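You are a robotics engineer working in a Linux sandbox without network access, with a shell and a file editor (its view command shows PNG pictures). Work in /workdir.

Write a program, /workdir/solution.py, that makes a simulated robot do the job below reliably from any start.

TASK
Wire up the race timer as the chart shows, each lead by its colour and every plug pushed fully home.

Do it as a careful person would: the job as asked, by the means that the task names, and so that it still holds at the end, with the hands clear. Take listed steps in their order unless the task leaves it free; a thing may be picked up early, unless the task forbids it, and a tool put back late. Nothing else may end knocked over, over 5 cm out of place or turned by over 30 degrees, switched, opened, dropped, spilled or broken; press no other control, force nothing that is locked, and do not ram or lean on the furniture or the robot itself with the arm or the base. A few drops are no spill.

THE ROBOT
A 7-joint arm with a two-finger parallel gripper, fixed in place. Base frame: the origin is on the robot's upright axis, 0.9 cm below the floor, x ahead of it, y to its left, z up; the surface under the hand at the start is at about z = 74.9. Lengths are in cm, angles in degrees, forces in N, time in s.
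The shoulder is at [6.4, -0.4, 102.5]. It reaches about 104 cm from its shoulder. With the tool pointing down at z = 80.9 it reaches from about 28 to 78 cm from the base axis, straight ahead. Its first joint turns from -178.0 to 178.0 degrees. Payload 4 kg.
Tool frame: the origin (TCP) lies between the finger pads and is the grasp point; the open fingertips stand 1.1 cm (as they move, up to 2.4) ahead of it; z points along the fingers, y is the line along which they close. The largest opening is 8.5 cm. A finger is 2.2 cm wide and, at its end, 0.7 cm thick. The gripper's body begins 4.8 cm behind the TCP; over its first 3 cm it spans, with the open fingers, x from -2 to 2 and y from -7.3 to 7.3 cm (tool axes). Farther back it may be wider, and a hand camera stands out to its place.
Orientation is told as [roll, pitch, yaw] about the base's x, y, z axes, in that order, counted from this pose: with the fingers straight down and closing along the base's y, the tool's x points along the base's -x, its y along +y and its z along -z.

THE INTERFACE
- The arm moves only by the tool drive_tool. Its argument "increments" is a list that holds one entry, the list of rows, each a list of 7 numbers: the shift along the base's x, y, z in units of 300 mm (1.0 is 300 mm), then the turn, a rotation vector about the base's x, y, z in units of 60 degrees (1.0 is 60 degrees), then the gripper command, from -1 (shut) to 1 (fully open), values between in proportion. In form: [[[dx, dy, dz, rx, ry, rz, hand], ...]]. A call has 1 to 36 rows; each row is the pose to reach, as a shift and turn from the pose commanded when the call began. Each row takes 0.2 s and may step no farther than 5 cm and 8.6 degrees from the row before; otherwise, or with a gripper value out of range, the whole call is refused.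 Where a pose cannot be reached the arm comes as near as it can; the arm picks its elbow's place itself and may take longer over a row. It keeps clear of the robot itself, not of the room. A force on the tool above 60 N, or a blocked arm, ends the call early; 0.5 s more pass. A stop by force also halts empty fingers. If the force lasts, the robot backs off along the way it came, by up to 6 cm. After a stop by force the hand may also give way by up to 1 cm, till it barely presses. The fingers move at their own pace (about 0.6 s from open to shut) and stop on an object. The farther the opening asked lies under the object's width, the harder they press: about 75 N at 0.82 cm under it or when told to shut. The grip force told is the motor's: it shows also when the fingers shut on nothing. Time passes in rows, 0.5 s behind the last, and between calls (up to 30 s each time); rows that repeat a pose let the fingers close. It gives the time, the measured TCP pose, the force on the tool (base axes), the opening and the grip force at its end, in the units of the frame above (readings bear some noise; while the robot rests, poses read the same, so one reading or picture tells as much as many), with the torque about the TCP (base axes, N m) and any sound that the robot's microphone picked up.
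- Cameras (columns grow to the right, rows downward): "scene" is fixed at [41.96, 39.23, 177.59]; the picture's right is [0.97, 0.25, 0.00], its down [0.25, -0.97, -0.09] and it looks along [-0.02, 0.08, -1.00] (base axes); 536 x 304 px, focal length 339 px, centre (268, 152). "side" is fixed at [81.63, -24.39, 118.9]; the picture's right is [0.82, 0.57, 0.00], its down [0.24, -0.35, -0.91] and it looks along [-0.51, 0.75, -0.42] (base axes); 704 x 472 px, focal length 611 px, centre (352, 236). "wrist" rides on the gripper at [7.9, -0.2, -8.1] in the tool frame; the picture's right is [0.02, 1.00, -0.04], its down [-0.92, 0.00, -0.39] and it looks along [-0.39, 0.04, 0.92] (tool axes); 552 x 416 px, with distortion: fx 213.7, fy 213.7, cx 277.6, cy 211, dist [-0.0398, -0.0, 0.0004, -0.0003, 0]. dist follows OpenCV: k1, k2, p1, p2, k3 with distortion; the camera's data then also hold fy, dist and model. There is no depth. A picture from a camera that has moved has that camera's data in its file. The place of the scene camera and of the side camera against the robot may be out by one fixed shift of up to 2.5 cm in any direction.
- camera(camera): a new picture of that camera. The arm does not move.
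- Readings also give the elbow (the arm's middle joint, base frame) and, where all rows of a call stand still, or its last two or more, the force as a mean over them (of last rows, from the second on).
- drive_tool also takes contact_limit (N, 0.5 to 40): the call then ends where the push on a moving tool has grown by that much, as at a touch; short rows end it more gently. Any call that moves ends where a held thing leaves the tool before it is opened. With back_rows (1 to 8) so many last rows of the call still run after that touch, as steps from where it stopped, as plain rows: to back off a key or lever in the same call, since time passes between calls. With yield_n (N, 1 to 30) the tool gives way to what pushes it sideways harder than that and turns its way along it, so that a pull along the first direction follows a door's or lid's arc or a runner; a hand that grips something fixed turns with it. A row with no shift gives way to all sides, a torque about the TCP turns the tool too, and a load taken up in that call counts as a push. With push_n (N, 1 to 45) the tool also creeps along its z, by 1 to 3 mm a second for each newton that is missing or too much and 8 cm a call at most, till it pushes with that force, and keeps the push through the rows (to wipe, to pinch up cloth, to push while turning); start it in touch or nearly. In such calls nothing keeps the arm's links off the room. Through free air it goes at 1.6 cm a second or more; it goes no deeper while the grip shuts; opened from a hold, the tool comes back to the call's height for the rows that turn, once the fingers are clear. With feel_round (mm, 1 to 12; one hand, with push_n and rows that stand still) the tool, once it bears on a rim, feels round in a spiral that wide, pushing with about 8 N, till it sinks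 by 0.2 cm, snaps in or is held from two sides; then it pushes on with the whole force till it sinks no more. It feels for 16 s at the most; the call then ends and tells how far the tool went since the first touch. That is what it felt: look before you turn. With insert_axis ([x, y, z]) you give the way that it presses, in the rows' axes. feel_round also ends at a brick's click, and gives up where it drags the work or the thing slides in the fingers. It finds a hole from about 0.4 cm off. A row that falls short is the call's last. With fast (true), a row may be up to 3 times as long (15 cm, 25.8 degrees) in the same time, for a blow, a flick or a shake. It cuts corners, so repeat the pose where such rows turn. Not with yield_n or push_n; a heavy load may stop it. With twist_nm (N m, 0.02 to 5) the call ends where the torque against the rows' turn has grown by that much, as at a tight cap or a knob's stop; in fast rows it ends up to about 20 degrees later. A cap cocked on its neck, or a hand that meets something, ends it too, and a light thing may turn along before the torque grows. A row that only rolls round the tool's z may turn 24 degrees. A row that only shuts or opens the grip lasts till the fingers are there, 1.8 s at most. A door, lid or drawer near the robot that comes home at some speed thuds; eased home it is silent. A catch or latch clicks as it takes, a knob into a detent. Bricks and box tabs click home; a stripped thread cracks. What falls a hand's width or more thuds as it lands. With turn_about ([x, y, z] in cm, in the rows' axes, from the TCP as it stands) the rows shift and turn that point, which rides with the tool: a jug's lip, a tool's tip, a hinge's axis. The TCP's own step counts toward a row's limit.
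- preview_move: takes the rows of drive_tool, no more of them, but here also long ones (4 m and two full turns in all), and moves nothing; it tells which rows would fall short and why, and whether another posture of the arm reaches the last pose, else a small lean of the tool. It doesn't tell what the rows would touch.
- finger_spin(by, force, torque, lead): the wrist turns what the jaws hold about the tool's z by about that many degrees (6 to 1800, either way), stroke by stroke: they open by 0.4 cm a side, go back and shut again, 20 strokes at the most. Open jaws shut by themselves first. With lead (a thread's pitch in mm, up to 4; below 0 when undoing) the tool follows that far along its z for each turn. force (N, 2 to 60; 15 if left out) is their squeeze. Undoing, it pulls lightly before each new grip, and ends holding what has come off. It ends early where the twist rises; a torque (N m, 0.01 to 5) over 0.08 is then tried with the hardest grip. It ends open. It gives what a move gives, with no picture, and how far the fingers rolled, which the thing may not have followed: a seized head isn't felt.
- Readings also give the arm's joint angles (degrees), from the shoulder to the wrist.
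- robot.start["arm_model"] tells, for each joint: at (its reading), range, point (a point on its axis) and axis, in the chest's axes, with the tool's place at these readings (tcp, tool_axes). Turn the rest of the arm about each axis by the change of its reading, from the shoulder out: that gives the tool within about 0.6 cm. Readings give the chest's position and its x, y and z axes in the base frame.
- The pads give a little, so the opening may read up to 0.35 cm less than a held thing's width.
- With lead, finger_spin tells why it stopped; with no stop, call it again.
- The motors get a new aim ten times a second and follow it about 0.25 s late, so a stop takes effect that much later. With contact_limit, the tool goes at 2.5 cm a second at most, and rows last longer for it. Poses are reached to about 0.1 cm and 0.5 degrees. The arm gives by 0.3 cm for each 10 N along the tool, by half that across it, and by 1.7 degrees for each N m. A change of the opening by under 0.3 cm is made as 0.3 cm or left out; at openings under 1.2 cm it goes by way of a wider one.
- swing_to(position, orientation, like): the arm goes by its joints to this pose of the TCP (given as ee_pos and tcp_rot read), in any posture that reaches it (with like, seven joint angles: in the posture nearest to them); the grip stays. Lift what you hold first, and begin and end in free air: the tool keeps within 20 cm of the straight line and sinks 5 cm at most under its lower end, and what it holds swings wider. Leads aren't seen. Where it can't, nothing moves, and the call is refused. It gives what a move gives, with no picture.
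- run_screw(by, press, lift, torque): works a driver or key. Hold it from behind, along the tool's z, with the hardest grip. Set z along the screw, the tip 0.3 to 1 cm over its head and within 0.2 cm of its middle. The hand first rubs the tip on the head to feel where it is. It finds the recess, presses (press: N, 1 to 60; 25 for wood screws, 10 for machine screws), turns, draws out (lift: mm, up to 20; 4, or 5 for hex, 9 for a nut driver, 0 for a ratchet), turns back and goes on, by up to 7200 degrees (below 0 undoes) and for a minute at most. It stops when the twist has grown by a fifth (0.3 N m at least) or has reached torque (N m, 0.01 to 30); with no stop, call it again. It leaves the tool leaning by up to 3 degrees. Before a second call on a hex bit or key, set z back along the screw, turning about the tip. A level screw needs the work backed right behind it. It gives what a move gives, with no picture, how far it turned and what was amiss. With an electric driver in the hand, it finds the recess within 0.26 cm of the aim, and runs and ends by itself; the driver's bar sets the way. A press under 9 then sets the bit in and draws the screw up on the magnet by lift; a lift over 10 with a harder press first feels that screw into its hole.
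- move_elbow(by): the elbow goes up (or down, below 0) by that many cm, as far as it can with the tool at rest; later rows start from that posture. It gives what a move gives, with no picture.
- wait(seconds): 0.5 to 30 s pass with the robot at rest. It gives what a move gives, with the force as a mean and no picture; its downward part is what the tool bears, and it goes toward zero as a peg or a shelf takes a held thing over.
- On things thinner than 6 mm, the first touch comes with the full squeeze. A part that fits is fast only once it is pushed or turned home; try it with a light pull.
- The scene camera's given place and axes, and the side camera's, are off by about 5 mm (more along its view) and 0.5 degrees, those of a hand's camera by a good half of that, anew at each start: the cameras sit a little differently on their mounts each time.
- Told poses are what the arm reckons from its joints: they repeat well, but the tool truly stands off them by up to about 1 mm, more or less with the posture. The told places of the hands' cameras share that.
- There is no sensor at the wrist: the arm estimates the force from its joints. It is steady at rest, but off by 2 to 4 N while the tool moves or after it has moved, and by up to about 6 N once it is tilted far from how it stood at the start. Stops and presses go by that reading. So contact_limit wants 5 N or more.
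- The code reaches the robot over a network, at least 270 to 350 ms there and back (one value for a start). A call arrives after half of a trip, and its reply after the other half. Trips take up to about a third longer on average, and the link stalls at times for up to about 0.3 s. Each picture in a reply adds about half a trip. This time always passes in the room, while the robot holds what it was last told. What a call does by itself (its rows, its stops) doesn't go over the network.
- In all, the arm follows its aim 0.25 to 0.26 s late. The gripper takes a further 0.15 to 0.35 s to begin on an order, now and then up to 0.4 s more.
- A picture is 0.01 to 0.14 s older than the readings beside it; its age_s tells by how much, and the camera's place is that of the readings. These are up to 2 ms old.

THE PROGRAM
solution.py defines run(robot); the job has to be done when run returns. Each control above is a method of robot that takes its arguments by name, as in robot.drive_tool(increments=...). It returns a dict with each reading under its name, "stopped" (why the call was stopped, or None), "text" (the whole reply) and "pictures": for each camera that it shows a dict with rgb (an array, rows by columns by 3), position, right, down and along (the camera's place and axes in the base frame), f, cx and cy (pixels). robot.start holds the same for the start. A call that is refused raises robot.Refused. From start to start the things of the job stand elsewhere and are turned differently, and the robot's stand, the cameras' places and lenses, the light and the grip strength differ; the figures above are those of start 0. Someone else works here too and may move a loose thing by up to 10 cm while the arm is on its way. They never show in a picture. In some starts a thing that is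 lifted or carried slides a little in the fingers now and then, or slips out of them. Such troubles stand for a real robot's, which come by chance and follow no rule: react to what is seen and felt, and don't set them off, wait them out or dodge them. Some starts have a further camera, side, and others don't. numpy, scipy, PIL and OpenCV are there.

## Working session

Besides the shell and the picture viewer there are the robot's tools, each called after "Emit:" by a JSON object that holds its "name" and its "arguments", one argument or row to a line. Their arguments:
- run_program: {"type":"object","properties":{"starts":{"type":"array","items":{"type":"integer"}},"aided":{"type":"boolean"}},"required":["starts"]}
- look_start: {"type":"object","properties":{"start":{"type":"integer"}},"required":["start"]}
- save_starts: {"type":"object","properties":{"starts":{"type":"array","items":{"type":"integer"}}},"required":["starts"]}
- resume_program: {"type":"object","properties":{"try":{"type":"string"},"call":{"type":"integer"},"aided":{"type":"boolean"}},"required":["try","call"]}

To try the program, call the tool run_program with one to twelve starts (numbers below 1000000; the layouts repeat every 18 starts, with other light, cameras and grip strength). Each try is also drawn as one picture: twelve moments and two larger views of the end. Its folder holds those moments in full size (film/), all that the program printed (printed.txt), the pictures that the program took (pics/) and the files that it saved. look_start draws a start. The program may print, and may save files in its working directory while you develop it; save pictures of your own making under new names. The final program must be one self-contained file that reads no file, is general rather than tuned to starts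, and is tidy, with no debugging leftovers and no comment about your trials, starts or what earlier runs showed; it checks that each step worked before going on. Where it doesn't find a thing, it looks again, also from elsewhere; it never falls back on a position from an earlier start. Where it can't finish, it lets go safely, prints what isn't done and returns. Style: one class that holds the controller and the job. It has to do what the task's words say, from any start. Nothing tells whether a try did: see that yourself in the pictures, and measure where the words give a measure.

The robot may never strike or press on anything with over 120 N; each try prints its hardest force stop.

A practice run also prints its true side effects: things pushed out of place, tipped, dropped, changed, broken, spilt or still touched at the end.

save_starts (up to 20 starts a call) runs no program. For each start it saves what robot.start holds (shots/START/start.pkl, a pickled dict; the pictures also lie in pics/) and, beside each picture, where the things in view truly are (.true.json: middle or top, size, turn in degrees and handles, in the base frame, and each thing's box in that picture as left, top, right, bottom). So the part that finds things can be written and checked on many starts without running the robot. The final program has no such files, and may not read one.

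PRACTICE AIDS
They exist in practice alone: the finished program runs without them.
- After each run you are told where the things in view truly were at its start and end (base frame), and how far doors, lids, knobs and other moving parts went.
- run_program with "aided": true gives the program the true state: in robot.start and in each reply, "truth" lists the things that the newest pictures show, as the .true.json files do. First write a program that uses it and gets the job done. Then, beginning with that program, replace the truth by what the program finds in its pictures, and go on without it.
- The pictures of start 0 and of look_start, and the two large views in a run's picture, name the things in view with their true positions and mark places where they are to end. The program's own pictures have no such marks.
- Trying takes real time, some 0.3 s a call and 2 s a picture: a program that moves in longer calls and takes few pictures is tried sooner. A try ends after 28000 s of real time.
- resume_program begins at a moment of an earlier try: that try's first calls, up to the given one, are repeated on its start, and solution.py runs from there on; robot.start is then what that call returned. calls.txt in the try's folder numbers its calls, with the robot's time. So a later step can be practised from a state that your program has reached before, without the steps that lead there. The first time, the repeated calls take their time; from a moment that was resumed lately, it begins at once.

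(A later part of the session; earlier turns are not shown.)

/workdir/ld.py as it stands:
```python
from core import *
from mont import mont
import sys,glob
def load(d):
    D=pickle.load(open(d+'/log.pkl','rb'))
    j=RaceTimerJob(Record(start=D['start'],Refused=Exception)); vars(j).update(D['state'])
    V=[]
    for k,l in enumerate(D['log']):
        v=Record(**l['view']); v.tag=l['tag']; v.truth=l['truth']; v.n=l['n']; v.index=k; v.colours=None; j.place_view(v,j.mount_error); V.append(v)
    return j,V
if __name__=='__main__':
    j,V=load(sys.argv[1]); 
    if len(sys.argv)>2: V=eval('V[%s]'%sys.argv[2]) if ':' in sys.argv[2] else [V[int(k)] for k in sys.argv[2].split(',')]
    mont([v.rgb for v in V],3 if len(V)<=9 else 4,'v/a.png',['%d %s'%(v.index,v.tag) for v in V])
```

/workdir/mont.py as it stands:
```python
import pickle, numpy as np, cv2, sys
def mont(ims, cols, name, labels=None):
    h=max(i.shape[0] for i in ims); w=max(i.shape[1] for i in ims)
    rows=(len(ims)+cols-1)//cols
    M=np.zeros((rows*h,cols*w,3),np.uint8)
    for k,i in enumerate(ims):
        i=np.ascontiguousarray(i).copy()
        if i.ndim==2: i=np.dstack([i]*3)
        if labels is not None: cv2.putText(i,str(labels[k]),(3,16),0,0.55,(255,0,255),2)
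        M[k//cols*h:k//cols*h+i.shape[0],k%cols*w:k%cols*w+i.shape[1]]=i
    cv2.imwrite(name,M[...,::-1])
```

Emit:
{"name": "run_program", "arguments": {
  "starts": [0,1,2,3,4,5,6,7,8],
  "aided": true
}}

```text
start 0: the program ran to its end; ended at 112 s after 52 calls; force stops 0; side effects: none; picture: runs/007_start0/film.png
truly, at the start (base frame, cm): yellow timer lead middle [41.4, 62.5, 75.4]; yellow plug middle [33.5, 61.2, 75.7], turned -32.0 degrees; yellow plug middle [42.6, 54.3, 75.7], turned -38.0 degrees; green timer lead middle [33.8, 68.5, 75.2]; green plug middle [17.8, 66.8, 75.7], turned -24.0 degrees; green plug middle [38.0, 55.9, 75.7], turned -70.0 degrees; red timer lead middle [63.4, 40.7, 75.4]; red plug middle [68.0, 24.0, 75.7], turned -41.0 degrees; red plug middle [46.3, 45.2, 75.7], turned -46.0 degrees; blue timer lead middle [58.9, 39.5, 75.3]; blue plug middle [62.5, 35.3, 75.7], turned -13.0 degrees; blue plug middle [55.4, 30.9, 75.7], turned -1.0 degrees
truly, at the end (base frame, cm): yellow timer lead middle [41.4, 62.5, 75.4]; yellow plug middle [33.5, 61.2, 75.7], turned -32.0 degrees; yellow plug middle [42.6, 54.3, 75.7], turned -38.0 degrees; green timer lead middle [33.8, 68.5, 75.2]; green plug middle [17.8, 66.8, 75.7], turned -24.0 degrees; green plug middle [38.0, 55.9, 75.7], turned -70.0 degrees; red timer lead middle [63.4, 40.7, 75.4]; red plug middle [68.0, 24.0, 75.7], turned -41.0 degrees; red plug middle [46.3, 45.2, 75.7], turned -46.0 degrees; blue timer lead middle [58.9, 39.5, 75.3]; blue plug middle [62.5, 35.3, 75.7], turned -13.0 degrees; blue plug middle [55.4, 30.9, 75.7], turned -1.0 degrees; wiring chart middle [58.1, 73.4, 89.2], turned -42.0 degrees
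SURVEY True [34.38 40.51 79.09] 47.13894333414099 0.999639609570694 bench 74.58673565625925 [ 0.01 -0.17  0.31  0.02 -0.06  0.14] {'yellow': ('SUPPLY', 'A'), 'green': ('START', 'B'), 'red': ('GOAL', 'C'), 'blue': ('DISPLAY', 'D')} [51.79 66.01 74.96] 22.12648002230165 -42.0753411116006
robot wall 97 cpu 4

start 1: the program ran to its end; ended at 108 s after 51 calls; force stops 0; side effects: none; picture: runs/007_start1/film.png
truly, at the start (base frame, cm): yellow timer lead middle [23.9, 62.0, 74.3]; yellow plug middle [16.6, 58.2, 74.7], turned -17.0 degrees; yellow plug middle [27.0, 54.9, 74.7], turned -26.0 degrees; green timer lead middle [28.0, 65.4, 74.3]; green plug middle [13.6, 70.7, 74.7], turned -53.0 degrees; green plug middle [34.6, 49.8, 74.7], turned -46.0 degrees; red timer lead middle [61.7, 41.4, 74.3]; red plug middle [62.2, 23.6, 74.7], turned -45.0 degrees; red plug middle [45.6, 46.2, 74.7], turned -51.0 degrees; blue timer lead middle [62.9, 39.5, 74.3]; blue plug middle [57.8, 32.7, 74.7], turned -81.0 degrees; blue plug middle [56.3, 43.7, 74.7], turned -73.0 degrees; wiring chart middle [46.0, 72.4, 88.2], turned -39.0 degrees
truly, at the end (base frame, cm): yellow timer lead middle [23.9, 62.0, 74.3]; yellow plug middle [16.6, 58.2, 74.7], turned -17.0 degrees; yellow plug middle [27.0, 54.9, 74.7], turned -26.0 degrees; green timer lead middle [28.0, 65.4, 74.3]; green plug middle [13.6, 70.7, 74.7], turned -53.0 degrees; green plug middle [34.6, 49.8, 74.7], turned -46.0 degrees; red timer lead middle [61.7, 41.4, 74.3]; red plug middle [62.2, 23.6, 74.7], turned -45.0 degrees; red plug middle [45.6, 46.2, 74.7], turned -51.0 degrees; blue timer lead middle [62.9, 39.5, 74.3]; blue plug middle [57.8, 32.7, 74.7], turned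 -81.0 degrees; blue plug middle [56.3, 43.7, 74.7], turned -73.0 degrees; wiring chart middle [46.0, 72.4, 88.2], turned -39.0 degrees
SURVEY True [30.08 37.4  77.97] 51.17103960327087 0.9735935391920287 bench 73.59332047319462 [ 0.07 -0.22 -0.37 -0.22  0.23 -0.36] {'yellow': ('SUPPLY', 'A'), 'green': ('START', 'B'), 'red': ('GOAL', 'C'), 'blue': ('DISPLAY', 'D')} [39.35 65.7  73.37] 22.337084479876708 -39.428779240889256
robot wall 94 cpu 4

start 2: the program ran to its end; ended at 113 s after 53 calls; force stops 0; side effects: none; picture: runs/007_start2/film.png
truly, at the start (base frame, cm): yellow timer lead middle [39.9, 65.6, 74.6]; yellow plug middle [33.5, 65.6, 75.0], turned -23.0 degrees; yellow plug middle [37.9, 59.7, 75.0], turned -90.0 degrees; green timer lead middle [43.0, 61.5, 74.6]; green plug middle [32.3, 78.4, 75.0], turned -114.0 degrees; green plug middle [37.0, 49.1, 75.0], turned -109.0 degrees; red timer lead middle [68.3, 27.9, 74.6]; red plug middle [69.1, 10.9, 75.0], turned -67.0 degrees; red plug middle [53.1, 34.9, 75.0], turned -50.0 degrees; blue timer lead middle [58.8, 27.1, 74.6]; blue plug middle [56.4, 20.8, 75.0], turned -85.0 degrees; blue plug middle [50.7, 28.7, 75.0], turned -54.0 degrees; wiring chart middle [68.9, 48.0, 88.0], turned -53.0 degrees
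truly, at the end (base frame, cm): yellow timer lead middle [39.9, 65.6, 74.6]; yellow plug middle [33.5, 65.6, 75.0], turned -23.0 degrees; yellow plug middle [37.9, 59.7, 75.0], turned -90.0 degrees; green timer lead middle [43.0, 61.5, 74.6]; green plug middle [32.3, 78.4, 75.0], turned -114.0 degrees; green plug middle [37.0, 49.1, 75.0], turned -109.0 degrees; red timer lead middle [68.3, 27.9, 74.6]; red plug middle [69.1, 10.9, 75.0], turned -67.0 degrees; red plug middle [53.1, 34.9, 75.0], turned -50.0 degrees; blue timer lead middle [58.8, 27.1, 74.6]; blue plug middle [56.4, 20.8, 75.0], turned -85.0 degrees; blue plug middle [50.7, 28.7, 75.0], turned -54.0 degrees; wiring chart middle [68.9, 48.0, 88.0], turned -53.0 degrees
SURVEY True [35.17 35.25 78.2 ] 31.35397635494359 0.9475901333310445 bench 73.93336916077988 [-0.17  0.32 -0.43 -0.1   0.1  -0.25] {'yellow': ('SUPPLY', 'A'), 'green': ('START', 'B'), 'red': ('GOAL', 'C'), 'blue': ('DISPLAY', 'D')} [62.29 42.35 73.32] 21.96695445341174 -52.91429948583896
robot wall 98 cpu 4

start 3: the program ran to its end; ended at 112 s after 54 calls; force stops 0; side effects: none; picture: runs/007_start3/film.png
truly, at the start (base frame, cm): yellow timer lead middle [33.3, 62.1, 75.1]; yellow plug middle [23.8, 63.8, 75.5], turned -83.0 degrees; yellow plug middle [32.7, 54.7, 75.5], turned -55.0 degrees; green timer lead middle [32.9, 67.0, 75.0]; green plug middle [16.9, 68.8, 75.5], turned -28.0 degrees; green plug middle [35.8, 51.2, 75.5], turned -54.0 degrees; red timer lead middle [64.1, 36.1, 75.0]; red plug middle [72.1, 19.2, 75.5], turned -29.0 degrees; red plug middle [46.8, 38.9, 75.5], turned -37.0 degrees; blue timer lead middle [60.9, 31.7, 75.1]; blue plug middle [60.9, 23.4, 75.5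], turned -46.0 degrees; blue plug middle [52.4, 31.6, 75.5], turned -44.0 degrees
truly, at the end (base frame, cm): yellow timer lead middle [33.3, 62.1, 75.1]; yellow plug middle [23.8, 63.8, 75.5], turned -83.0 degrees; yellow plug middle [32.7, 54.7, 75.5], turned -55.0 degrees; green timer lead middle [32.9, 67.0, 75.0]; green plug middle [16.9, 68.8, 75.5], turned -28.0 degrees; green plug middle [35.8, 51.2, 75.5], turned -54.0 degrees; red timer lead middle [64.1, 36.1, 75.0]; red plug middle [72.1, 19.2, 75.5], turned -29.0 degrees; red plug middle [46.8, 38.9, 75.5], turned -37.0 degrees; blue timer lead middle [60.9, 31.7, 75.1]; blue plug middle [60.9, 23.4, 75.5], turned -46.0 degrees; blue plug middle [52.4, 31.6, 75.5], turned -44.0 degrees; wiring chart middle [50.7, 72.7, 89.0], turned -32.0 degrees
SURVEY True [33.34 38.57 78.9 ] 53.43891555368653 0.9854793307999226 bench 74.46819842900513 [-0.41  0.25 -0.26  0.31 -0.16 -0.04] {'yellow': ('SUPPLY', 'A'), 'green': ('START', 'B'), 'red': ('GOAL', 'C'), 'blue': ('DISPLAY', 'D')} [46.04 64.37 74.21] 22.39746761982996 -31.65210946900512
robot wall 98 cpu 4

start 4: the program ran to its end; ended at 112 s after 52 calls; force stops 0; side effects: none; picture: runs/007_start4/film.png
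truly, at the start (base frame, cm): yellow timer lead middle [35.9, 71.7, 74.5]; yellow plug middle [29.5, 72.2, 74.9], turned -32.0 degrees; yellow plug middle [33.4, 64.3, 74.9], turned -67.0 degrees; green timer lead middle [32.6, 77.1, 74.4]; green plug middle [18.1, 77.6, 74.9], turned -15.0 degrees; green plug middle [40.7, 58.9, 74.9], turned -6.0 degrees; red timer lead middle [59.4, 42.1, 74.4]; red plug middle [62.9, 25.3, 74.9], turned -42.0 degrees; red plug middle [43.6, 43.0, 74.9], turned -32.0 degrees; blue timer lead middle [58.2, 39.7, 74.5]; blue plug middle [57.5, 32.1, 74.9], turned -36.0 degrees; blue plug middle [51.0, 36.7, 74.9], turned -34.0 degrees
truly, at the end (base frame, cm): yellow timer lead middle [35.9, 71.7, 74.5]; yellow plug middle [29.5, 72.2, 74.9], turned -32.0 degrees; yellow plug middle [33.4, 64.3, 74.9], turned -67.0 degrees; green timer lead middle [32.6, 77.1, 74.4]; green plug middle [18.1, 77.6, 74.9], turned -15.0 degrees; green plug middle [40.7, 58.9, 74.9], turned -6.0 degrees; red timer lead middle [59.4, 42.1, 74.4]; red plug middle [62.9, 25.3, 74.9], turned -42.0 degrees; red plug middle [43.6, 43.0, 74.9], turned -32.0 degrees; blue timer lead middle [58.2, 39.7, 74.5]; blue plug middle [57.5, 32.1, 74.9], turned -36.0 degrees; blue plug middle [51.0, 36.7, 74.9], turned -34.0 degrees; wiring chart middle [58.2, 67.9, 88.1], turned -49.0 degrees
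SURVEY True [32.   41.97 78.2 ] 40.952536830557584 0.9705989529623057 bench 73.82880920494526 [ 0.08  0.34 -0.5  -0.18 -0.18  0.07] {'yellow': ('SUPPLY', 'A'), 'green': ('START', 'B'), 'red': ('GOAL', 'C'), 'blue': ('DISPLAY', 'D')} [52.04 62.6  73.39] 22.012160344101098 -49.02587758781736
robot wall 98 cpu 4

start 5: the program ran to its end; ended at 111 s after 51 calls; force stops 0; side effects: none; picture: runs/007_start5/film.png
truly, at the start (base frame, cm): yellow timer lead middle [40.7, 43.6, 74.4]; yellow plug middle [36.2, 49.0, 74.8], turned -117.0 degrees; yellow plug middle [34.0, 44.3, 74.8], turned -132.0 degrees; green timer lead middle [49.0, 53.1, 74.3]; green plug middle [33.6, 59.1, 74.8], turned -52.0 degrees; green plug middle [51.4, 35.1, 74.8], turned -7.0 degrees; red timer lead middle [65.1, 16.8, 74.4]; red plug middle [61.3, 0.5, 74.8], turned -71.0 degrees; red plug middle [51.7, 24.2, 74.8], turned -65.0 degrees; blue timer lead middle [61.7, 19.5, 74.4]; blue plug middle [63.5, 12.9, 74.8], turned -41.0 degrees; blue plug middle [53.1, 16.5, 74.8], turned -31.0 degrees
truly, at the end (base frame, cm): yellow timer lead middle [40.7, 43.6, 74.4]; yellow plug middle [36.2, 49.0, 74.8], turned -117.0 degrees; yellow plug middle [34.0, 44.3, 74.8], turned -132.0 degrees; green timer lead middle [49.0, 53.1, 74.3]; green plug middle [33.6, 59.1, 74.8], turned -52.0 degrees; green plug middle [51.4, 35.1, 74.8], turned -7.0 degrees; red timer lead middle [65.1, 16.8, 74.4]; red plug middle [61.3, 0.5, 74.8], turned -71.0 degrees; red plug middle [51.7, 24.2, 74.8], turned -65.0 degrees; blue timer lead middle [61.7, 19.5, 74.4]; blue plug middle [63.5, 12.9, 74.8], turned -41.0 degrees; blue plug middle [53.1, 16.5, 74.8], turned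 -31.0 degrees
SURVEY True [35.69 23.86 78.18] 34.301050743537836 1.0066215659917157 bench 73.64911766980376 [-0.13  0.2  -0.29  0.27  0.12  0.19] {'yellow': ('SUPPLY', 'A'), 'green': ('START', 'B'), 'red': ('GOAL', 'C'), 'blue': ('DISPLAY', 'D')} [59.02 46.69 73.26] 21.667039075722528 -51.876064477848686
robot wall 96 cpu 4

start 6: the program ran to its end; ended at 121 s after 56 calls; force stops 0; side effects: none; picture: runs/007_start6/film.png
truly, at the start (base frame, cm): yellow timer lead middle [30.4, 70.2, 75.1]; yellow plug middle [22.3, 68.1, 75.5], turned -52.0 degrees; yellow plug middle [30.5, 62.6, 75.5], turned -36.0 degrees; green timer lead middle [30.5, 73.3, 75.0]; green plug middle [17.8, 68.3, 75.5], turned 11.0 degrees; green plug middle [41.4, 62.1, 75.5], turned -44.0 degrees; red timer lead middle [65.9, 47.6, 75.0]; red plug middle [76.3, 29.8, 75.5], turned -4.0 degrees; red plug middle [49.8, 48.9, 75.5], turned -27.0 degrees; blue timer lead middle [65.7, 40.4, 75.1]; blue plug middle [62.4, 34.2, 75.5], turned -71.0 degrees; blue plug middle [56.9, 42.1, 75.5], turned -83.0 degrees
truly, at the end (base frame, cm): yellow timer lead middle [30.4, 70.2, 75.1]; yellow plug middle [22.3, 68.1, 75.5], turned -52.0 degrees; yellow plug middle [30.5, 62.6, 75.5], turned -36.0 degrees; green timer lead middle [30.5, 73.3, 75.0]; green plug middle [17.8, 68.3, 75.5], turned 11.0 degrees; green plug middle [41.4, 62.1, 75.5], turned -44.0 degrees; red timer lead middle [65.9, 47.6, 75.0]; red plug middle [76.3, 29.8, 75.5], turned -4.0 degrees; red plug middle [49.8, 48.9, 75.5], turned -27.0 degrees; blue timer lead middle [65.7, 40.4, 75.1]; blue plug middle [62.4, 34.2, 75.5], turned -71.0 degrees; blue plug middle [56.9, 42.1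, 75.5], turned -83.0 degrees; wiring chart middle [63.6, 66.5, 88.3], turned -35.0 degrees
SURVEY True [33.67 42.14 78.92] 52.3073504132483 1.0055837079143721 bench 74.39498818916094 [-0.17  0.1   0.33  0.27  0.27  0.02] {'yellow': ('SUPPLY', 'A'), 'green': ('START', 'B'), 'red': ('GOAL', 'C'), 'blue': ('DISPLAY', 'D')} [58.33 58.67 74.83] 21.19700662383616 -34.4883316655356
robot wall 103 cpu 4

start 7: the program ran to its end; ended at 123 s after 56 calls; force stops 0; side effects: none; picture: runs/007_start7/film.png
truly, at the start (base frame, cm): yellow timer lead middle [56.4, 52.7, 73.7]; yellow plug middle [49.6, 51.3, 74.1], turned -21.0 degrees; yellow plug middle [57.8, 43.9, 74.1], turned -25.0 degrees; green timer lead middle [60.2, 54.7, 73.6]; green plug middle [44.1, 59.6, 74.1], turned -67.0 degrees; green plug middle [60.5, 39.3, 74.1], turned -47.0 degrees; red timer lead middle [78.6, 18.4, 73.6]; red plug middle [83.7, 3.3, 74.1], turned -65.0 degrees; red plug middle [64.0, 20.8, 74.1], turned -9.0 degrees; blue timer lead middle [76.4, 15.1, 73.7]; blue plug middle [70.0, 9.8, 74.1], turned -74.0 degrees; blue plug middle [70.4, 17.0, 74.1], turned -70.0 degrees
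truly, at the end (base frame, cm): yellow timer lead middle [56.4, 52.7, 73.7]; yellow plug middle [49.6, 51.3, 74.1], turned -21.0 degrees; yellow plug middle [57.8, 43.9, 74.1], turned -25.0 degrees; green timer lead middle [60.2, 54.7, 73.6]; green plug middle [44.1, 59.6, 74.1], turned -67.0 degrees; green plug middle [60.5, 39.3, 74.1], turned -47.0 degrees; red timer lead middle [78.6, 18.4, 73.6]; red plug middle [83.7, 3.3, 74.1], turned -65.0 degrees; red plug middle [64.0, 20.8, 74.1], turned -9.0 degrees; blue timer lead middle [76.4, 15.1, 73.7]; blue plug middle [70.0, 9.8, 74.1], turned -74.0 degrees; blue plug middle [70.4, 17.0, 74.1], turned -70.0 degrees; wiring chart middle [86.0, 41.1, 86.1], turned -50.0 degrees
SURVEY True [50.21 27.   77.29] 33.63004471718962 0.9361913601052138 bench 73.07265407383034 [-0.02  0.08  0.67  0.15 -0.31  0.26] {'yellow': ('SUPPLY', 'A'), 'green': ('START', 'B'), 'red': ('GOAL', 'C'), 'blue': ('DISPLAY', 'D')} [79.4  34.85 73.69] 20.144436331726993 -49.0129876355532
robot wall 105 cpu 4

start 8: the program ran to its end; ended at 103 s after 49 calls; force stops 0; side effects: none; picture: runs/007_start8/film.png
truly, at the start (base frame, cm): yellow timer lead middle [17.1, 62.7, 75.0]; yellow plug middle [9.2, 60.4, 75.4], turned -25.0 degrees; yellow plug middle [22.6, 54.3, 75.4], turned 9.0 degrees; green timer lead middle [26.4, 67.6, 74.9]; green plug middle [10.7, 73.1, 75.4], turned -43.0 degrees; green plug middle [36.1, 48.6, 75.4], turned 3.0 degrees; red timer lead middle [63.3, 43.0, 74.9]; red plug middle [66.6, 30.4, 75.4], turned -71.0 degrees; red plug middle [43.8, 45.2, 75.4], turned -56.0 degrees; blue timer lead middle [56.1, 34.5, 75.0]; blue plug middle [55.1, 28.1, 75.4], turned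 -62.0 degrees; blue plug middle [48.1, 32.3, 75.4], turned -40.0 degrees
truly, at the end (base frame, cm): yellow timer lead middle [17.1, 62.7, 75.0]; yellow plug middle [9.2, 60.4, 75.4], turned -25.0 degrees; yellow plug middle [22.6, 54.3, 75.4], turned 9.0 degrees; green timer lead middle [26.4, 67.6, 74.9]; green plug middle [10.7, 73.1, 75.4], turned -43.0 degrees; green plug middle [36.1, 48.6, 75.4], turned 3.0 degrees; red timer lead middle [63.3, 43.0, 74.9]; red plug middle [66.6, 30.4, 75.4], turned -71.0 degrees; red plug middle [43.8, 45.2, 75.4], turned -56.0 degrees; blue timer lead middle [56.1, 34.5, 75.0]; blue plug middle [55.1, 28.1, 75.4], turned -62.0 degrees; blue plug middle [48.1, 32.3, 75.4], turned -40.0 degrees; wiring chart middle [43.9, 75.3, 86.9], turned -50.0 degrees
SURVEY True [27.99 38.65 78.74] 54.45376107986169 0.9842188185867876 bench 74.31410318029646 [ 0.29  0.06 -0.02 -0.1   0.11  0.08] {'yellow': ('SUPPLY', 'A'), 'green': ('START', 'B'), 'red': ('GOAL', 'C'), 'blue': ('DISPLAY', 'D')} [36.91 70.   74.47] 19.8 -50.10818089857193
robot wall 90 cpu 4
```

Emit:
{"name": "run_program", "arguments": {
  "starts": [9,10,11,12,13,14,15,16,17],
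  "aided": true
}}

```text
start 9: the program ran to its end; ended at 120 s after 54 calls; force stops 0; side effects: none; picture: runs/008_start9/film.png
truly, at the start (base frame, cm): yellow timer lead middle [44.5, 55.1, 73.6]; yellow plug middle [37.0, 53.1, 74.0], turned -41.0 degrees; yellow plug middle [45.4, 46.6, 74.0], turned -19.0 degrees; green timer lead middle [43.3, 69.4, 73.5]; green plug middle [25.1, 76.4, 74.0], turned -63.0 degrees; green plug middle [53.9, 51.6, 74.0], turned 6.0 degrees; red timer lead middle [75.2, 40.5, 73.5]; red plug middle [78.6, 23.3, 74.0], turned -43.0 degrees; red plug middle [59.4, 43.0, 74.0], turned -35.0 degrees; blue timer lead middle [63.9, 35.6, 73.6]; blue plug middle [68.3, 26.7, 74.0], turned -3.0 degrees; blue plug middle [54.5, 35.1, 74.0], turned -48.0 degrees
truly, at the end (base frame, cm): yellow timer lead middle [44.5, 55.1, 73.6]; yellow plug middle [37.0, 53.1, 74.0], turned -41.0 degrees; yellow plug middle [45.4, 46.6, 74.0], turned -19.0 degrees; green timer lead middle [43.3, 69.4, 73.5]; green plug middle [25.1, 76.4, 74.0], turned -63.0 degrees; green plug middle [53.9, 51.6, 74.0], turned 6.0 degrees; red timer lead middle [75.2, 40.5, 73.5]; red plug middle [78.6, 23.3, 74.0], turned -43.0 degrees; red plug middle [59.4, 43.0, 74.0], turned -35.0 degrees; blue timer lead middle [63.9, 35.6, 73.6]; blue plug middle [68.3, 26.7, 74.0], turned -3.0 degrees; blue plug middle [54.5, 35.1, 74.0], turned -48.0 degrees; wiring chart middle [77.2, 55.5, 86.5], turned -39.0 degrees
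SURVEY True [42.12 34.54 77.32] 45.61256819611775 0.9704950192655976 bench 72.95369232849849 [ 0.    0.06  0.3   0.01 -0.13 -0.15] {'yellow': ('SUPPLY', 'A'), 'green': ('START', 'B'), 'red': ('GOAL', 'C'), 'blue': ('DISPLAY', 'D')} [72.01 48.43 73.26] 20.833258836751735 -39.76520468942221
robot wall 102 cpu 3

start 10: the program ran to its end; ended at 105 s after 49 calls; force stops 0; side effects: none; picture: runs/008_start10/film.png
truly, at the start (base frame, cm): yellow timer lead middle [58.1, 8.5, 73.7]; yellow plug middle [53.8, 15.6, 74.1], turned -107.0 degrees; yellow plug middle [51.6, 5.4, 74.1], turned -118.0 degrees; green timer lead middle [65.9, 14.0, 73.6]; green plug middle [50.2, 20.1, 74.1], turned -59.0 degrees; green plug middle [63.4, -1.7, 74.1], turned -68.0 degrees; red timer lead middle [62.3, -27.8, 73.6]; red plug middle [55.3, -38.3, 74.1], turned -132.0 degrees; red plug middle [56.8, -7.1, 74.1], turned -143.0 degrees; blue timer lead middle [60.5, -20.0, 73.9]; blue plug middle [55.0, -27.4, 74.1], turned -75.0 degrees; blue plug middle [54.7, -15.0, 74.1], turned -77.0 degrees
truly, at the end (base frame, cm): yellow timer lead middle [58.1, 8.5, 73.7]; yellow plug middle [53.8, 15.6, 74.1], turned -107.0 degrees; yellow plug middle [51.6, 5.4, 74.1], turned -118.0 degrees; green timer lead middle [65.9, 14.0, 73.6]; green plug middle [50.2, 20.1, 74.1], turned -59.0 degrees; green plug middle [63.4, -1.7, 74.1], turned -68.0 degrees; red timer lead middle [62.3, -27.8, 73.6]; red plug middle [55.3, -38.3, 74.1], turned -132.0 degrees; red plug middle [56.8, -7.1, 74.1], turned -143.0 degrees; blue timer lead middle [60.5, -20.0, 73.9]; blue plug middle [55.0, -27.4, 74.1], turned -75.0 degrees; blue plug middle [54.7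, -15.0, 74.1], turned -77.0 degrees; wiring chart middle [78.5, -17.2, 86.2], turned -102.0 degrees
SURVEY True [39.58 -2.07 77.33] -2.640705187540942 0.9474126254494202 bench 73.06646379752105 [-0.01  0.13  0.17  0.06  0.06 -0.1 ] {'yellow': ('SUPPLY', 'A'), 'green': ('START', 'B'), 'red': ('GOAL', 'C'), 'blue': ('DISPLAY', 'D')} [ 70.05 -15.35  73.25] 20.033025318813536 -103.11728785443871
robot wall 90 cpu 3

start 11: the program ran to its end; ended at 121 s after 54 calls; force stops 0; side effects: none; picture: runs/008_start11/film.png
truly, at the start (base frame, cm): yellow timer lead middle [33.5, 64.5, 73.9]; yellow plug middle [25.4, 59.1, 74.3], turned -46.0 degrees; yellow plug middle [35.1, 59.8, 74.3], turned -39.0 degrees; green timer lead middle [44.4, 64.2, 73.8]; green plug middle [28.2, 67.1, 74.3], turned -43.0 degrees; green plug middle [46.4, 47.3, 74.3], turned -52.0 degrees; red timer lead middle [59.4, 29.3, 73.9]; red plug middle [63.1, 14.3, 74.3], turned -54.0 degrees; red plug middle [44.2, 29.3, 74.3], turned -16.0 degrees; blue timer lead middle [56.7, 31.5, 73.9]; blue plug middle [50.2, 28.6, 74.3], turned -119.0 degrees; blue plug middle [52.4, 39.7, 74.3], turned -131.0 degrees
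truly, at the end (base frame, cm): yellow timer lead middle [33.5, 64.5, 73.9]; yellow plug middle [25.4, 59.1, 74.3], turned -46.0 degrees; yellow plug middle [35.1, 59.8, 74.3], turned -39.0 degrees; green timer lead middle [44.4, 64.2, 73.8]; green plug middle [28.2, 67.1, 74.3], turned -43.0 degrees; green plug middle [46.4, 47.3, 74.3], turned -52.0 degrees; red timer lead middle [59.4, 29.3, 73.9]; red plug middle [63.1, 14.3, 74.3], turned -54.0 degrees; red plug middle [44.2, 29.3, 74.3], turned -16.0 degrees; blue timer lead middle [56.7, 31.5, 73.9]; blue plug middle [50.2, 28.6, 74.3], turned -119.0 degrees; blue plug middle [52.4, 39.7, 74.3], turned -131.0 degrees; wiring chart middle [66.9, 52.1, 86.7], turned -69.0 degrees
SURVEY True [30.96 35.51 77.56] 34.84285230365198 0.9673156260571032 bench 73.20893768770064 [-0.   -0.01 -0.37  0.09  0.02  0.1 ] {'yellow': ('SUPPLY', 'A'), 'green': ('START', 'B'), 'red': ('GOAL', 'C'), 'blue': ('DISPLAY', 'D')} [58.91 49.11 72.89] 20.577904787670395 -69.04098579559869
robot wall 98 cpu 3

start 12: the program ran to its end; ended at 105 s after 49 calls; force stops 0; side effects: none; picture: runs/008_start12/film.png
truly, at the start (base frame, cm): yellow timer lead middle [33.4, 52.9, 75.3]; yellow plug middle [27.5, 59.8, 75.7], turned -103.0 degrees; yellow plug middle [28.5, 45.2, 75.7], turned -71.0 degrees; green timer lead middle [30.1, 62.2, 75.2]; green plug middle [14.8, 63.2, 75.7], turned -21.0 degrees; green plug middle [41.3, 44.6, 75.7], turned 6.0 degrees; red timer lead middle [61.7, 22.5, 75.2]; red plug middle [62.5, 9.1, 75.7], turned -90.0 degrees; red plug middle [45.6, 25.7, 75.7], turned -42.0 degrees; blue timer lead middle [53.2, 20.5, 75.3]; blue plug middle [53.9, 12.5, 75.7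], turned -36.0 degrees; blue plug middle [45.6, 17.8, 75.7], turned -32.0 degrees; wiring chart middle [63.3, 44.6, 88.2], turned -59.0 degrees
truly, at the end (base frame, cm): yellow timer lead middle [33.4, 52.9, 75.3]; yellow plug middle [27.5, 59.8, 75.7], turned -103.0 degrees; yellow plug middle [28.5, 45.2, 75.7], turned -71.0 degrees; green timer lead middle [30.1, 62.2, 75.2]; green plug middle [14.8, 63.2, 75.7], turned -21.0 degrees; green plug middle [41.3, 44.6, 75.7], turned 6.0 degrees; red timer lead middle [61.7, 22.5, 75.2]; red plug middle [62.5, 9.1, 75.7], turned -90.0 degrees; red plug middle [45.6, 25.7, 75.7], turned -42.0 degrees; blue timer lead middle [53.2, 20.5, 75.3]; blue plug middle [53.9, 12.5, 75.7], turned -36.0 degrees; blue plug middle [45.6, 17.8, 75.7], turned -32.0 degrees; wiring chart middle [63.3, 44.6, 88.2], turned -59.0 degrees
SURVEY True [31.26 25.08 79.1 ] 33.296421478592755 0.9782583700674059 bench 74.70155137812971 [-0.02 -0.15  0.41  0.14  0.13 -0.  ] {'yellow': ('SUPPLY', 'A'), 'green': ('START', 'B'), 'red': ('GOAL', 'C'), 'blue': ('DISPLAY', 'D')} [54.96 39.63 75.16] 20.701478500688 -59.54375630438245
robot wall 89 cpu 3

start 13: the program ran to its end; ended at 111 s after 52 calls; force stops 0; side effects: none; picture: runs/008_start13/film.png
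truly, at the start (base frame, cm): yellow timer lead middle [59.7, 28.9, 74.5]; yellow plug middle [54.2, 28.9, 74.9], turned -28.0 degrees; yellow plug middle [55.7, 23.9, 74.9], turned -94.0 degrees; green timer lead middle [73.2, 16.0, 74.5]; green plug middle [74.1, 27.4, 74.9], turned -83.0 degrees; green plug middle [59.9, 4.5, 74.9], turned -67.0 degrees; red timer lead middle [56.2, -25.6, 74.4]; red plug middle [45.0, -32.7, 74.9], turned -137.0 degrees; red plug middle [50.3, -8.5, 74.9], turned -114.0 degrees; blue timer lead middle [54.6, -22.0, 74.5]; blue plug middle [50.8, -28.1, 74.9], turned -85.0 degrees; blue plug middle [46.6, -16.3, 74.9], turned -106.0 degrees
truly, at the end (base frame, cm): yellow timer lead middle [59.7, 28.9, 74.5]; yellow plug middle [54.2, 28.9, 74.9], turned -28.0 degrees; yellow plug middle [55.7, 23.9, 74.9], turned -94.0 degrees; green timer lead middle [73.2, 16.0, 74.5]; green plug middle [74.1, 27.4, 74.9], turned -83.0 degrees; green plug middle [59.9, 4.5, 74.9], turned -67.0 degrees; red timer lead middle [56.2, -25.6, 74.4]; red plug middle [45.0, -32.7, 74.9], turned -137.0 degrees; red plug middle [50.3, -8.5, 74.9], turned -114.0 degrees; blue timer lead middle [54.6, -22.0, 74.5]; blue plug middle [50.8, -28.1, 74.9], turned -85.0 degrees; blue plug middle [46.6, -16.3, 74.9], turned -106.0 degrees; wiring chart middle [79.0, -7.5, 88.0], turned -94.0 degrees
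SURVEY True [40.45  4.79 78.23] -11.432548870684595 0.9630557963980535 bench 73.89480159949892 [-0.06 -0.18  0.02 -0.2   0.16 -0.05] {'yellow': ('SUPPLY', 'A'), 'green': ('START', 'B'), 'red': ('GOAL', 'C'), 'blue': ('DISPLAY', 'D')} [69.36 -7.13 73.92] 21.841405658815763 -94.49095616587016
robot wall 93 cpu 3

start 14: the program ran to its end; ended at 114 s after 52 calls; force stops 0; side effects: none; picture: runs/008_start14/film.png
truly, at the start (base frame, cm): yellow timer lead middle [54.2, 25.5, 74.5]; yellow plug middle [45.8, 29.1, 75.0], turned -80.0 degrees; yellow plug middle [52.2, 17.0, 75.0], turned -54.0 degrees; green timer lead middle [66.8, 22.0, 75.0]; green plug middle [60.1, 36.0, 75.0], turned -65.0 degrees; green plug middle [57.5, 10.0, 75.0], turned -94.0 degrees; red timer lead middle [58.1, -3.4, 74.5]; red plug middle [49.4, -18.1, 75.0], turned -87.0 degrees; red plug middle [47.7, 10.9, 75.0], turned -87.0 degrees; blue timer lead middle [59.2, -8.9, 74.8]; blue plug middle [54.4, -11.1, 75.0], turned -126.0 degrees; blue plug middle [52.1, -4.0, 75.0], turned -94.0 degrees; wiring chart middle [78.6, 19.5, 88.2], turned -83.0 degrees
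truly, at the end (base frame, cm): yellow timer lead middle [54.2, 25.5, 74.5]; yellow plug middle [45.8, 29.1, 75.0], turned -80.0 degrees; yellow plug middle [52.2, 17.0, 75.0], turned -54.0 degrees; green timer lead middle [66.8, 22.0, 75.0]; green plug middle [60.1, 36.0, 75.0], turned -65.0 degrees; green plug middle [57.5, 10.0, 75.0], turned -94.0 degrees; red timer lead middle [58.1, -3.4, 74.5]; red plug middle [49.4, -18.1, 75.0], turned -87.0 degrees; red plug middle [47.7, 10.9, 75.0], turned -87.0 degrees; blue timer lead middle [59.2, -8.9, 74.8]; blue plug middle [54.4, -11.1, 75.0], turned -126.0 degrees; blue plug middle [52.1, -4.0, 75.0], turned -94.0 degrees; wiring chart middle [78.6, 19.5, 88.2], turned -83.0 degrees
SURVEY True [37.61 12.79 78.45] 3.1648372325435785 1.0109438382999554 bench 73.9000915336755 [-0.09 -0.11 -0.14  0.13  0.1   0.24] {'yellow': ('SUPPLY', 'A'), 'green': ('START', 'B'), 'red': ('GOAL', 'C'), 'blue': ('DISPLAY', 'D')} [69.14 17.8  73.85] 21.889201927594673 -81.2756408989686
robot wall 94 cpu 3

start 15: the program ran to its end; ended at 103 s after 48 calls; force stops 0; side effects: none; picture: runs/008_start15/film.png
truly, at the start (base frame, cm): yellow timer lead middle [50.8, 43.3, 74.8]; yellow plug middle [41.9, 40.2, 75.1], turned -49.0 degrees; yellow plug middle [52.2, 37.1, 75.1], turned -42.0 degrees; green timer lead middle [52.5, 50.7, 74.6]; green plug middle [38.4, 56.9, 75.1], turned -46.0 degrees; green plug middle [58.9, 31.5, 75.1], turned -8.0 degrees; red timer lead middle [56.3, 13.4, 74.6]; red plug middle [64.1, -6.0, 75.1], turned -7.0 degrees; red plug middle [43.0, 18.6, 75.1], turned -18.0 degrees; blue timer lead middle [59.4, -6.6, 74.7]; blue plug middle [52.6, -10.5, 75.1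], turned -108.0 degrees; blue plug middle [54.2, -0.7, 75.1], turned -92.0 degrees
truly, at the end (base frame, cm): yellow timer lead middle [50.8, 43.3, 74.8]; yellow plug middle [41.9, 40.2, 75.1], turned -49.0 degrees; yellow plug middle [52.2, 37.1, 75.1], turned -42.0 degrees; green timer lead middle [52.5, 50.7, 74.6]; green plug middle [38.4, 56.9, 75.1], turned -46.0 degrees; green plug middle [58.9, 31.5, 75.1], turned -8.0 degrees; red timer lead middle [56.3, 13.4, 74.6]; red plug middle [64.1, -6.0, 75.1], turned -7.0 degrees; red plug middle [43.0, 18.6, 75.1], turned -18.0 degrees; blue timer lead middle [59.4, -6.6, 74.7]; blue plug middle [52.6, -10.5, 75.1], turned -108.0 degrees; blue plug middle [54.2, -0.7, 75.1], turned -92.0 degrees; wiring chart middle [80.1, 19.8, 87.4], turned -86.0 degrees
SURVEY True [36.95 18.4  78.44] 9.84804604738967 0.9700805167809885 bench 74.07815083096555 [ 0.15 -0.21  0.49 -0.04 -0.12  0.15] {'yellow': ('SUPPLY', 'A'), 'green': ('START', 'B'), 'red': ('GOAL', 'C'), 'blue': ('DISPLAY', 'D')} [70.76 19.24 74.72] 20.533700470315736 -85.59274752030461
robot wall 92 cpu 3

start 16: the program ran to its end; ended at 113 s after 54 calls; force stops 0; side effects: none; picture: runs/008_start16/film.png
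truly, at the start (base frame, cm): yellow timer lead middle [29.4, 71.7, 73.9]; yellow plug middle [21.5, 66.3, 74.3], turned -27.0 degrees; yellow plug middle [35.9, 66.3, 74.3], turned 6.0 degrees; green timer lead middle [33.2, 71.1, 74.3]; green plug middle [17.4, 68.5, 74.3], turned -23.0 degrees; green plug middle [42.0, 57.7, 74.7], turned -9.0 degrees; red timer lead middle [66.1, 30.1, 74.1]; red plug middle [66.9, 12.5, 74.3], turned -52.0 degrees; red plug middle [50.1, 38.2, 74.3], turned -81.0 degrees; blue timer lead middle [64.4, 31.0, 74.2]; blue plug middle [59.9, 22.9, 74.3], turned -42.0 degrees; blue plug middle [58.3, 32.0, 74.3], turned -56.0 degrees
truly, at the end (base frame, cm): yellow timer lead middle [29.4, 71.7, 73.9]; yellow plug middle [21.5, 66.3, 74.3], turned -27.0 degrees; yellow plug middle [35.9, 66.3, 74.3], turned 6.0 degrees; green timer lead middle [33.2, 71.1, 74.3]; green plug middle [17.4, 68.5, 74.3], turned -23.0 degrees; green plug middle [42.0, 57.7, 74.7], turned -9.0 degrees; red timer lead middle [66.1, 30.1, 74.1]; red plug middle [66.9, 12.5, 74.3], turned -52.0 degrees; red plug middle [50.1, 38.2, 74.3], turned -81.0 degrees; blue timer lead middle [64.4, 31.0, 74.2]; blue plug middle [59.9, 22.9, 74.3], turned -42.0 degrees; blue plug middle [58.3, 32.0, 74.3], turned -56.0 degrees; wiring chart middle [55.0, 68.0, 87.2], turned -44.0 degrees
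SURVEY True [32.73 36.98 77.56] 38.83405782867265 0.952860507276951 bench 73.27390202876242 [ 0.38 -0.2  -0.18 -0.17  0.11 -0.08] {'yellow': ('SUPPLY', 'A'), 'green': ('START', 'B'), 'red': ('GOAL', 'C'), 'blue': ('DISPLAY', 'D')} [48.1  62.12 73.28] 21.06650531049659 -44.686047229804224
robot wall 97 cpu 3

start 17: the program ran to its end; ended at 104 s after 51 calls; force stops 0; side effects: none; picture: runs/008_start17/film.png
truly, at the start (base frame, cm): yellow timer lead middle [15.1, 63.7, 74.1]; yellow plug middle [7.1, 62.7, 74.5], turned -36.0 degrees; yellow plug middle [15.0, 56.5, 74.5], turned -58.0 degrees; green timer lead middle [22.8, 78.4, 74.1]; green plug middle [5.4, 81.2, 74.5], turned -46.0 degrees; green plug middle [25.5, 63.8, 74.5], turned -38.0 degrees; red timer lead middle [48.1, 50.7, 74.0]; red plug middle [59.6, 36.2, 74.5], turned 10.0 degrees; red plug middle [29.8, 53.4, 74.5], turned -42.0 degrees; blue timer lead middle [48.8, 41.0, 74.1]; blue plug middle [47.3, 36.0, 74.5], turned -71.0 degrees; blue plug middle [40.5, 38.2, 74.5], turned -47.0 degrees; wiring chart middle [44.8, 73.2, 88.1], turned -49.0 degrees
truly, at the end (base frame, cm): yellow timer lead middle [15.1, 63.7, 74.1]; yellow plug middle [7.1, 62.7, 74.5], turned -36.0 degrees; yellow plug middle [15.0, 56.5, 74.5], turned -58.0 degrees; green timer lead middle [22.8, 78.4, 74.1]; green plug middle [5.4, 81.2, 74.5], turned -46.0 degrees; green plug middle [25.5, 63.8, 74.5], turned -38.0 degrees; red timer lead middle [48.1, 50.7, 74.0]; red plug middle [59.6, 36.2, 74.5], turned 10.0 degrees; red plug middle [29.8, 53.4, 74.5], turned -42.0 degrees; blue timer lead middle [48.8, 41.0, 74.1]; blue plug middle [47.3, 36.0, 74.5], turned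 -71.0 degrees; blue plug middle [40.5, 38.2, 74.5], turned -47.0 degrees; wiring chart middle [44.8, 73.2, 88.1], turned -49.0 degrees
SURVEY True [21.46 42.72 77.77] 51.8787774372764 0.9834381708686468 bench 73.34080498316362 [-0.05 -0.07 -0.24 -0.04 -0.04  0.07] {'yellow': ('SUPPLY', 'A'), 'green': ('START', 'B'), 'red': ('GOAL', 'C'), 'blue': ('DISPLAY', 'D')} [37.67 67.24 73.35] 22.3616570635321 -49.93926267838587
robot wall 84 cpu 3
```

```bash
cd /workdir; ls runs; grep -h -i "refused\|stopped" runs/00[78]*/dev.txt | head; ls runs/004_start0 runs/003_start0; python3 ld.py runs/007_start0 10:22
```

```text
002_start0
003_start0
004_start0
006_start0
006_start7
007_start0
007_start1
007_start2
007_start3
007_start4
007_start5
007_start6
007_start7
007_start8
008_start10
008_start11
008_start12
008_start13
008_start14
008_start15
008_start16
008_start17
008_start9
runs/003_start0:
calls.txt
film
film.png
log.pkl
pics
printed.txt
solution.py

runs/004_start0:
calls.txt
film
film.png
log.pkl
pics
printed.txt
solution.py
```

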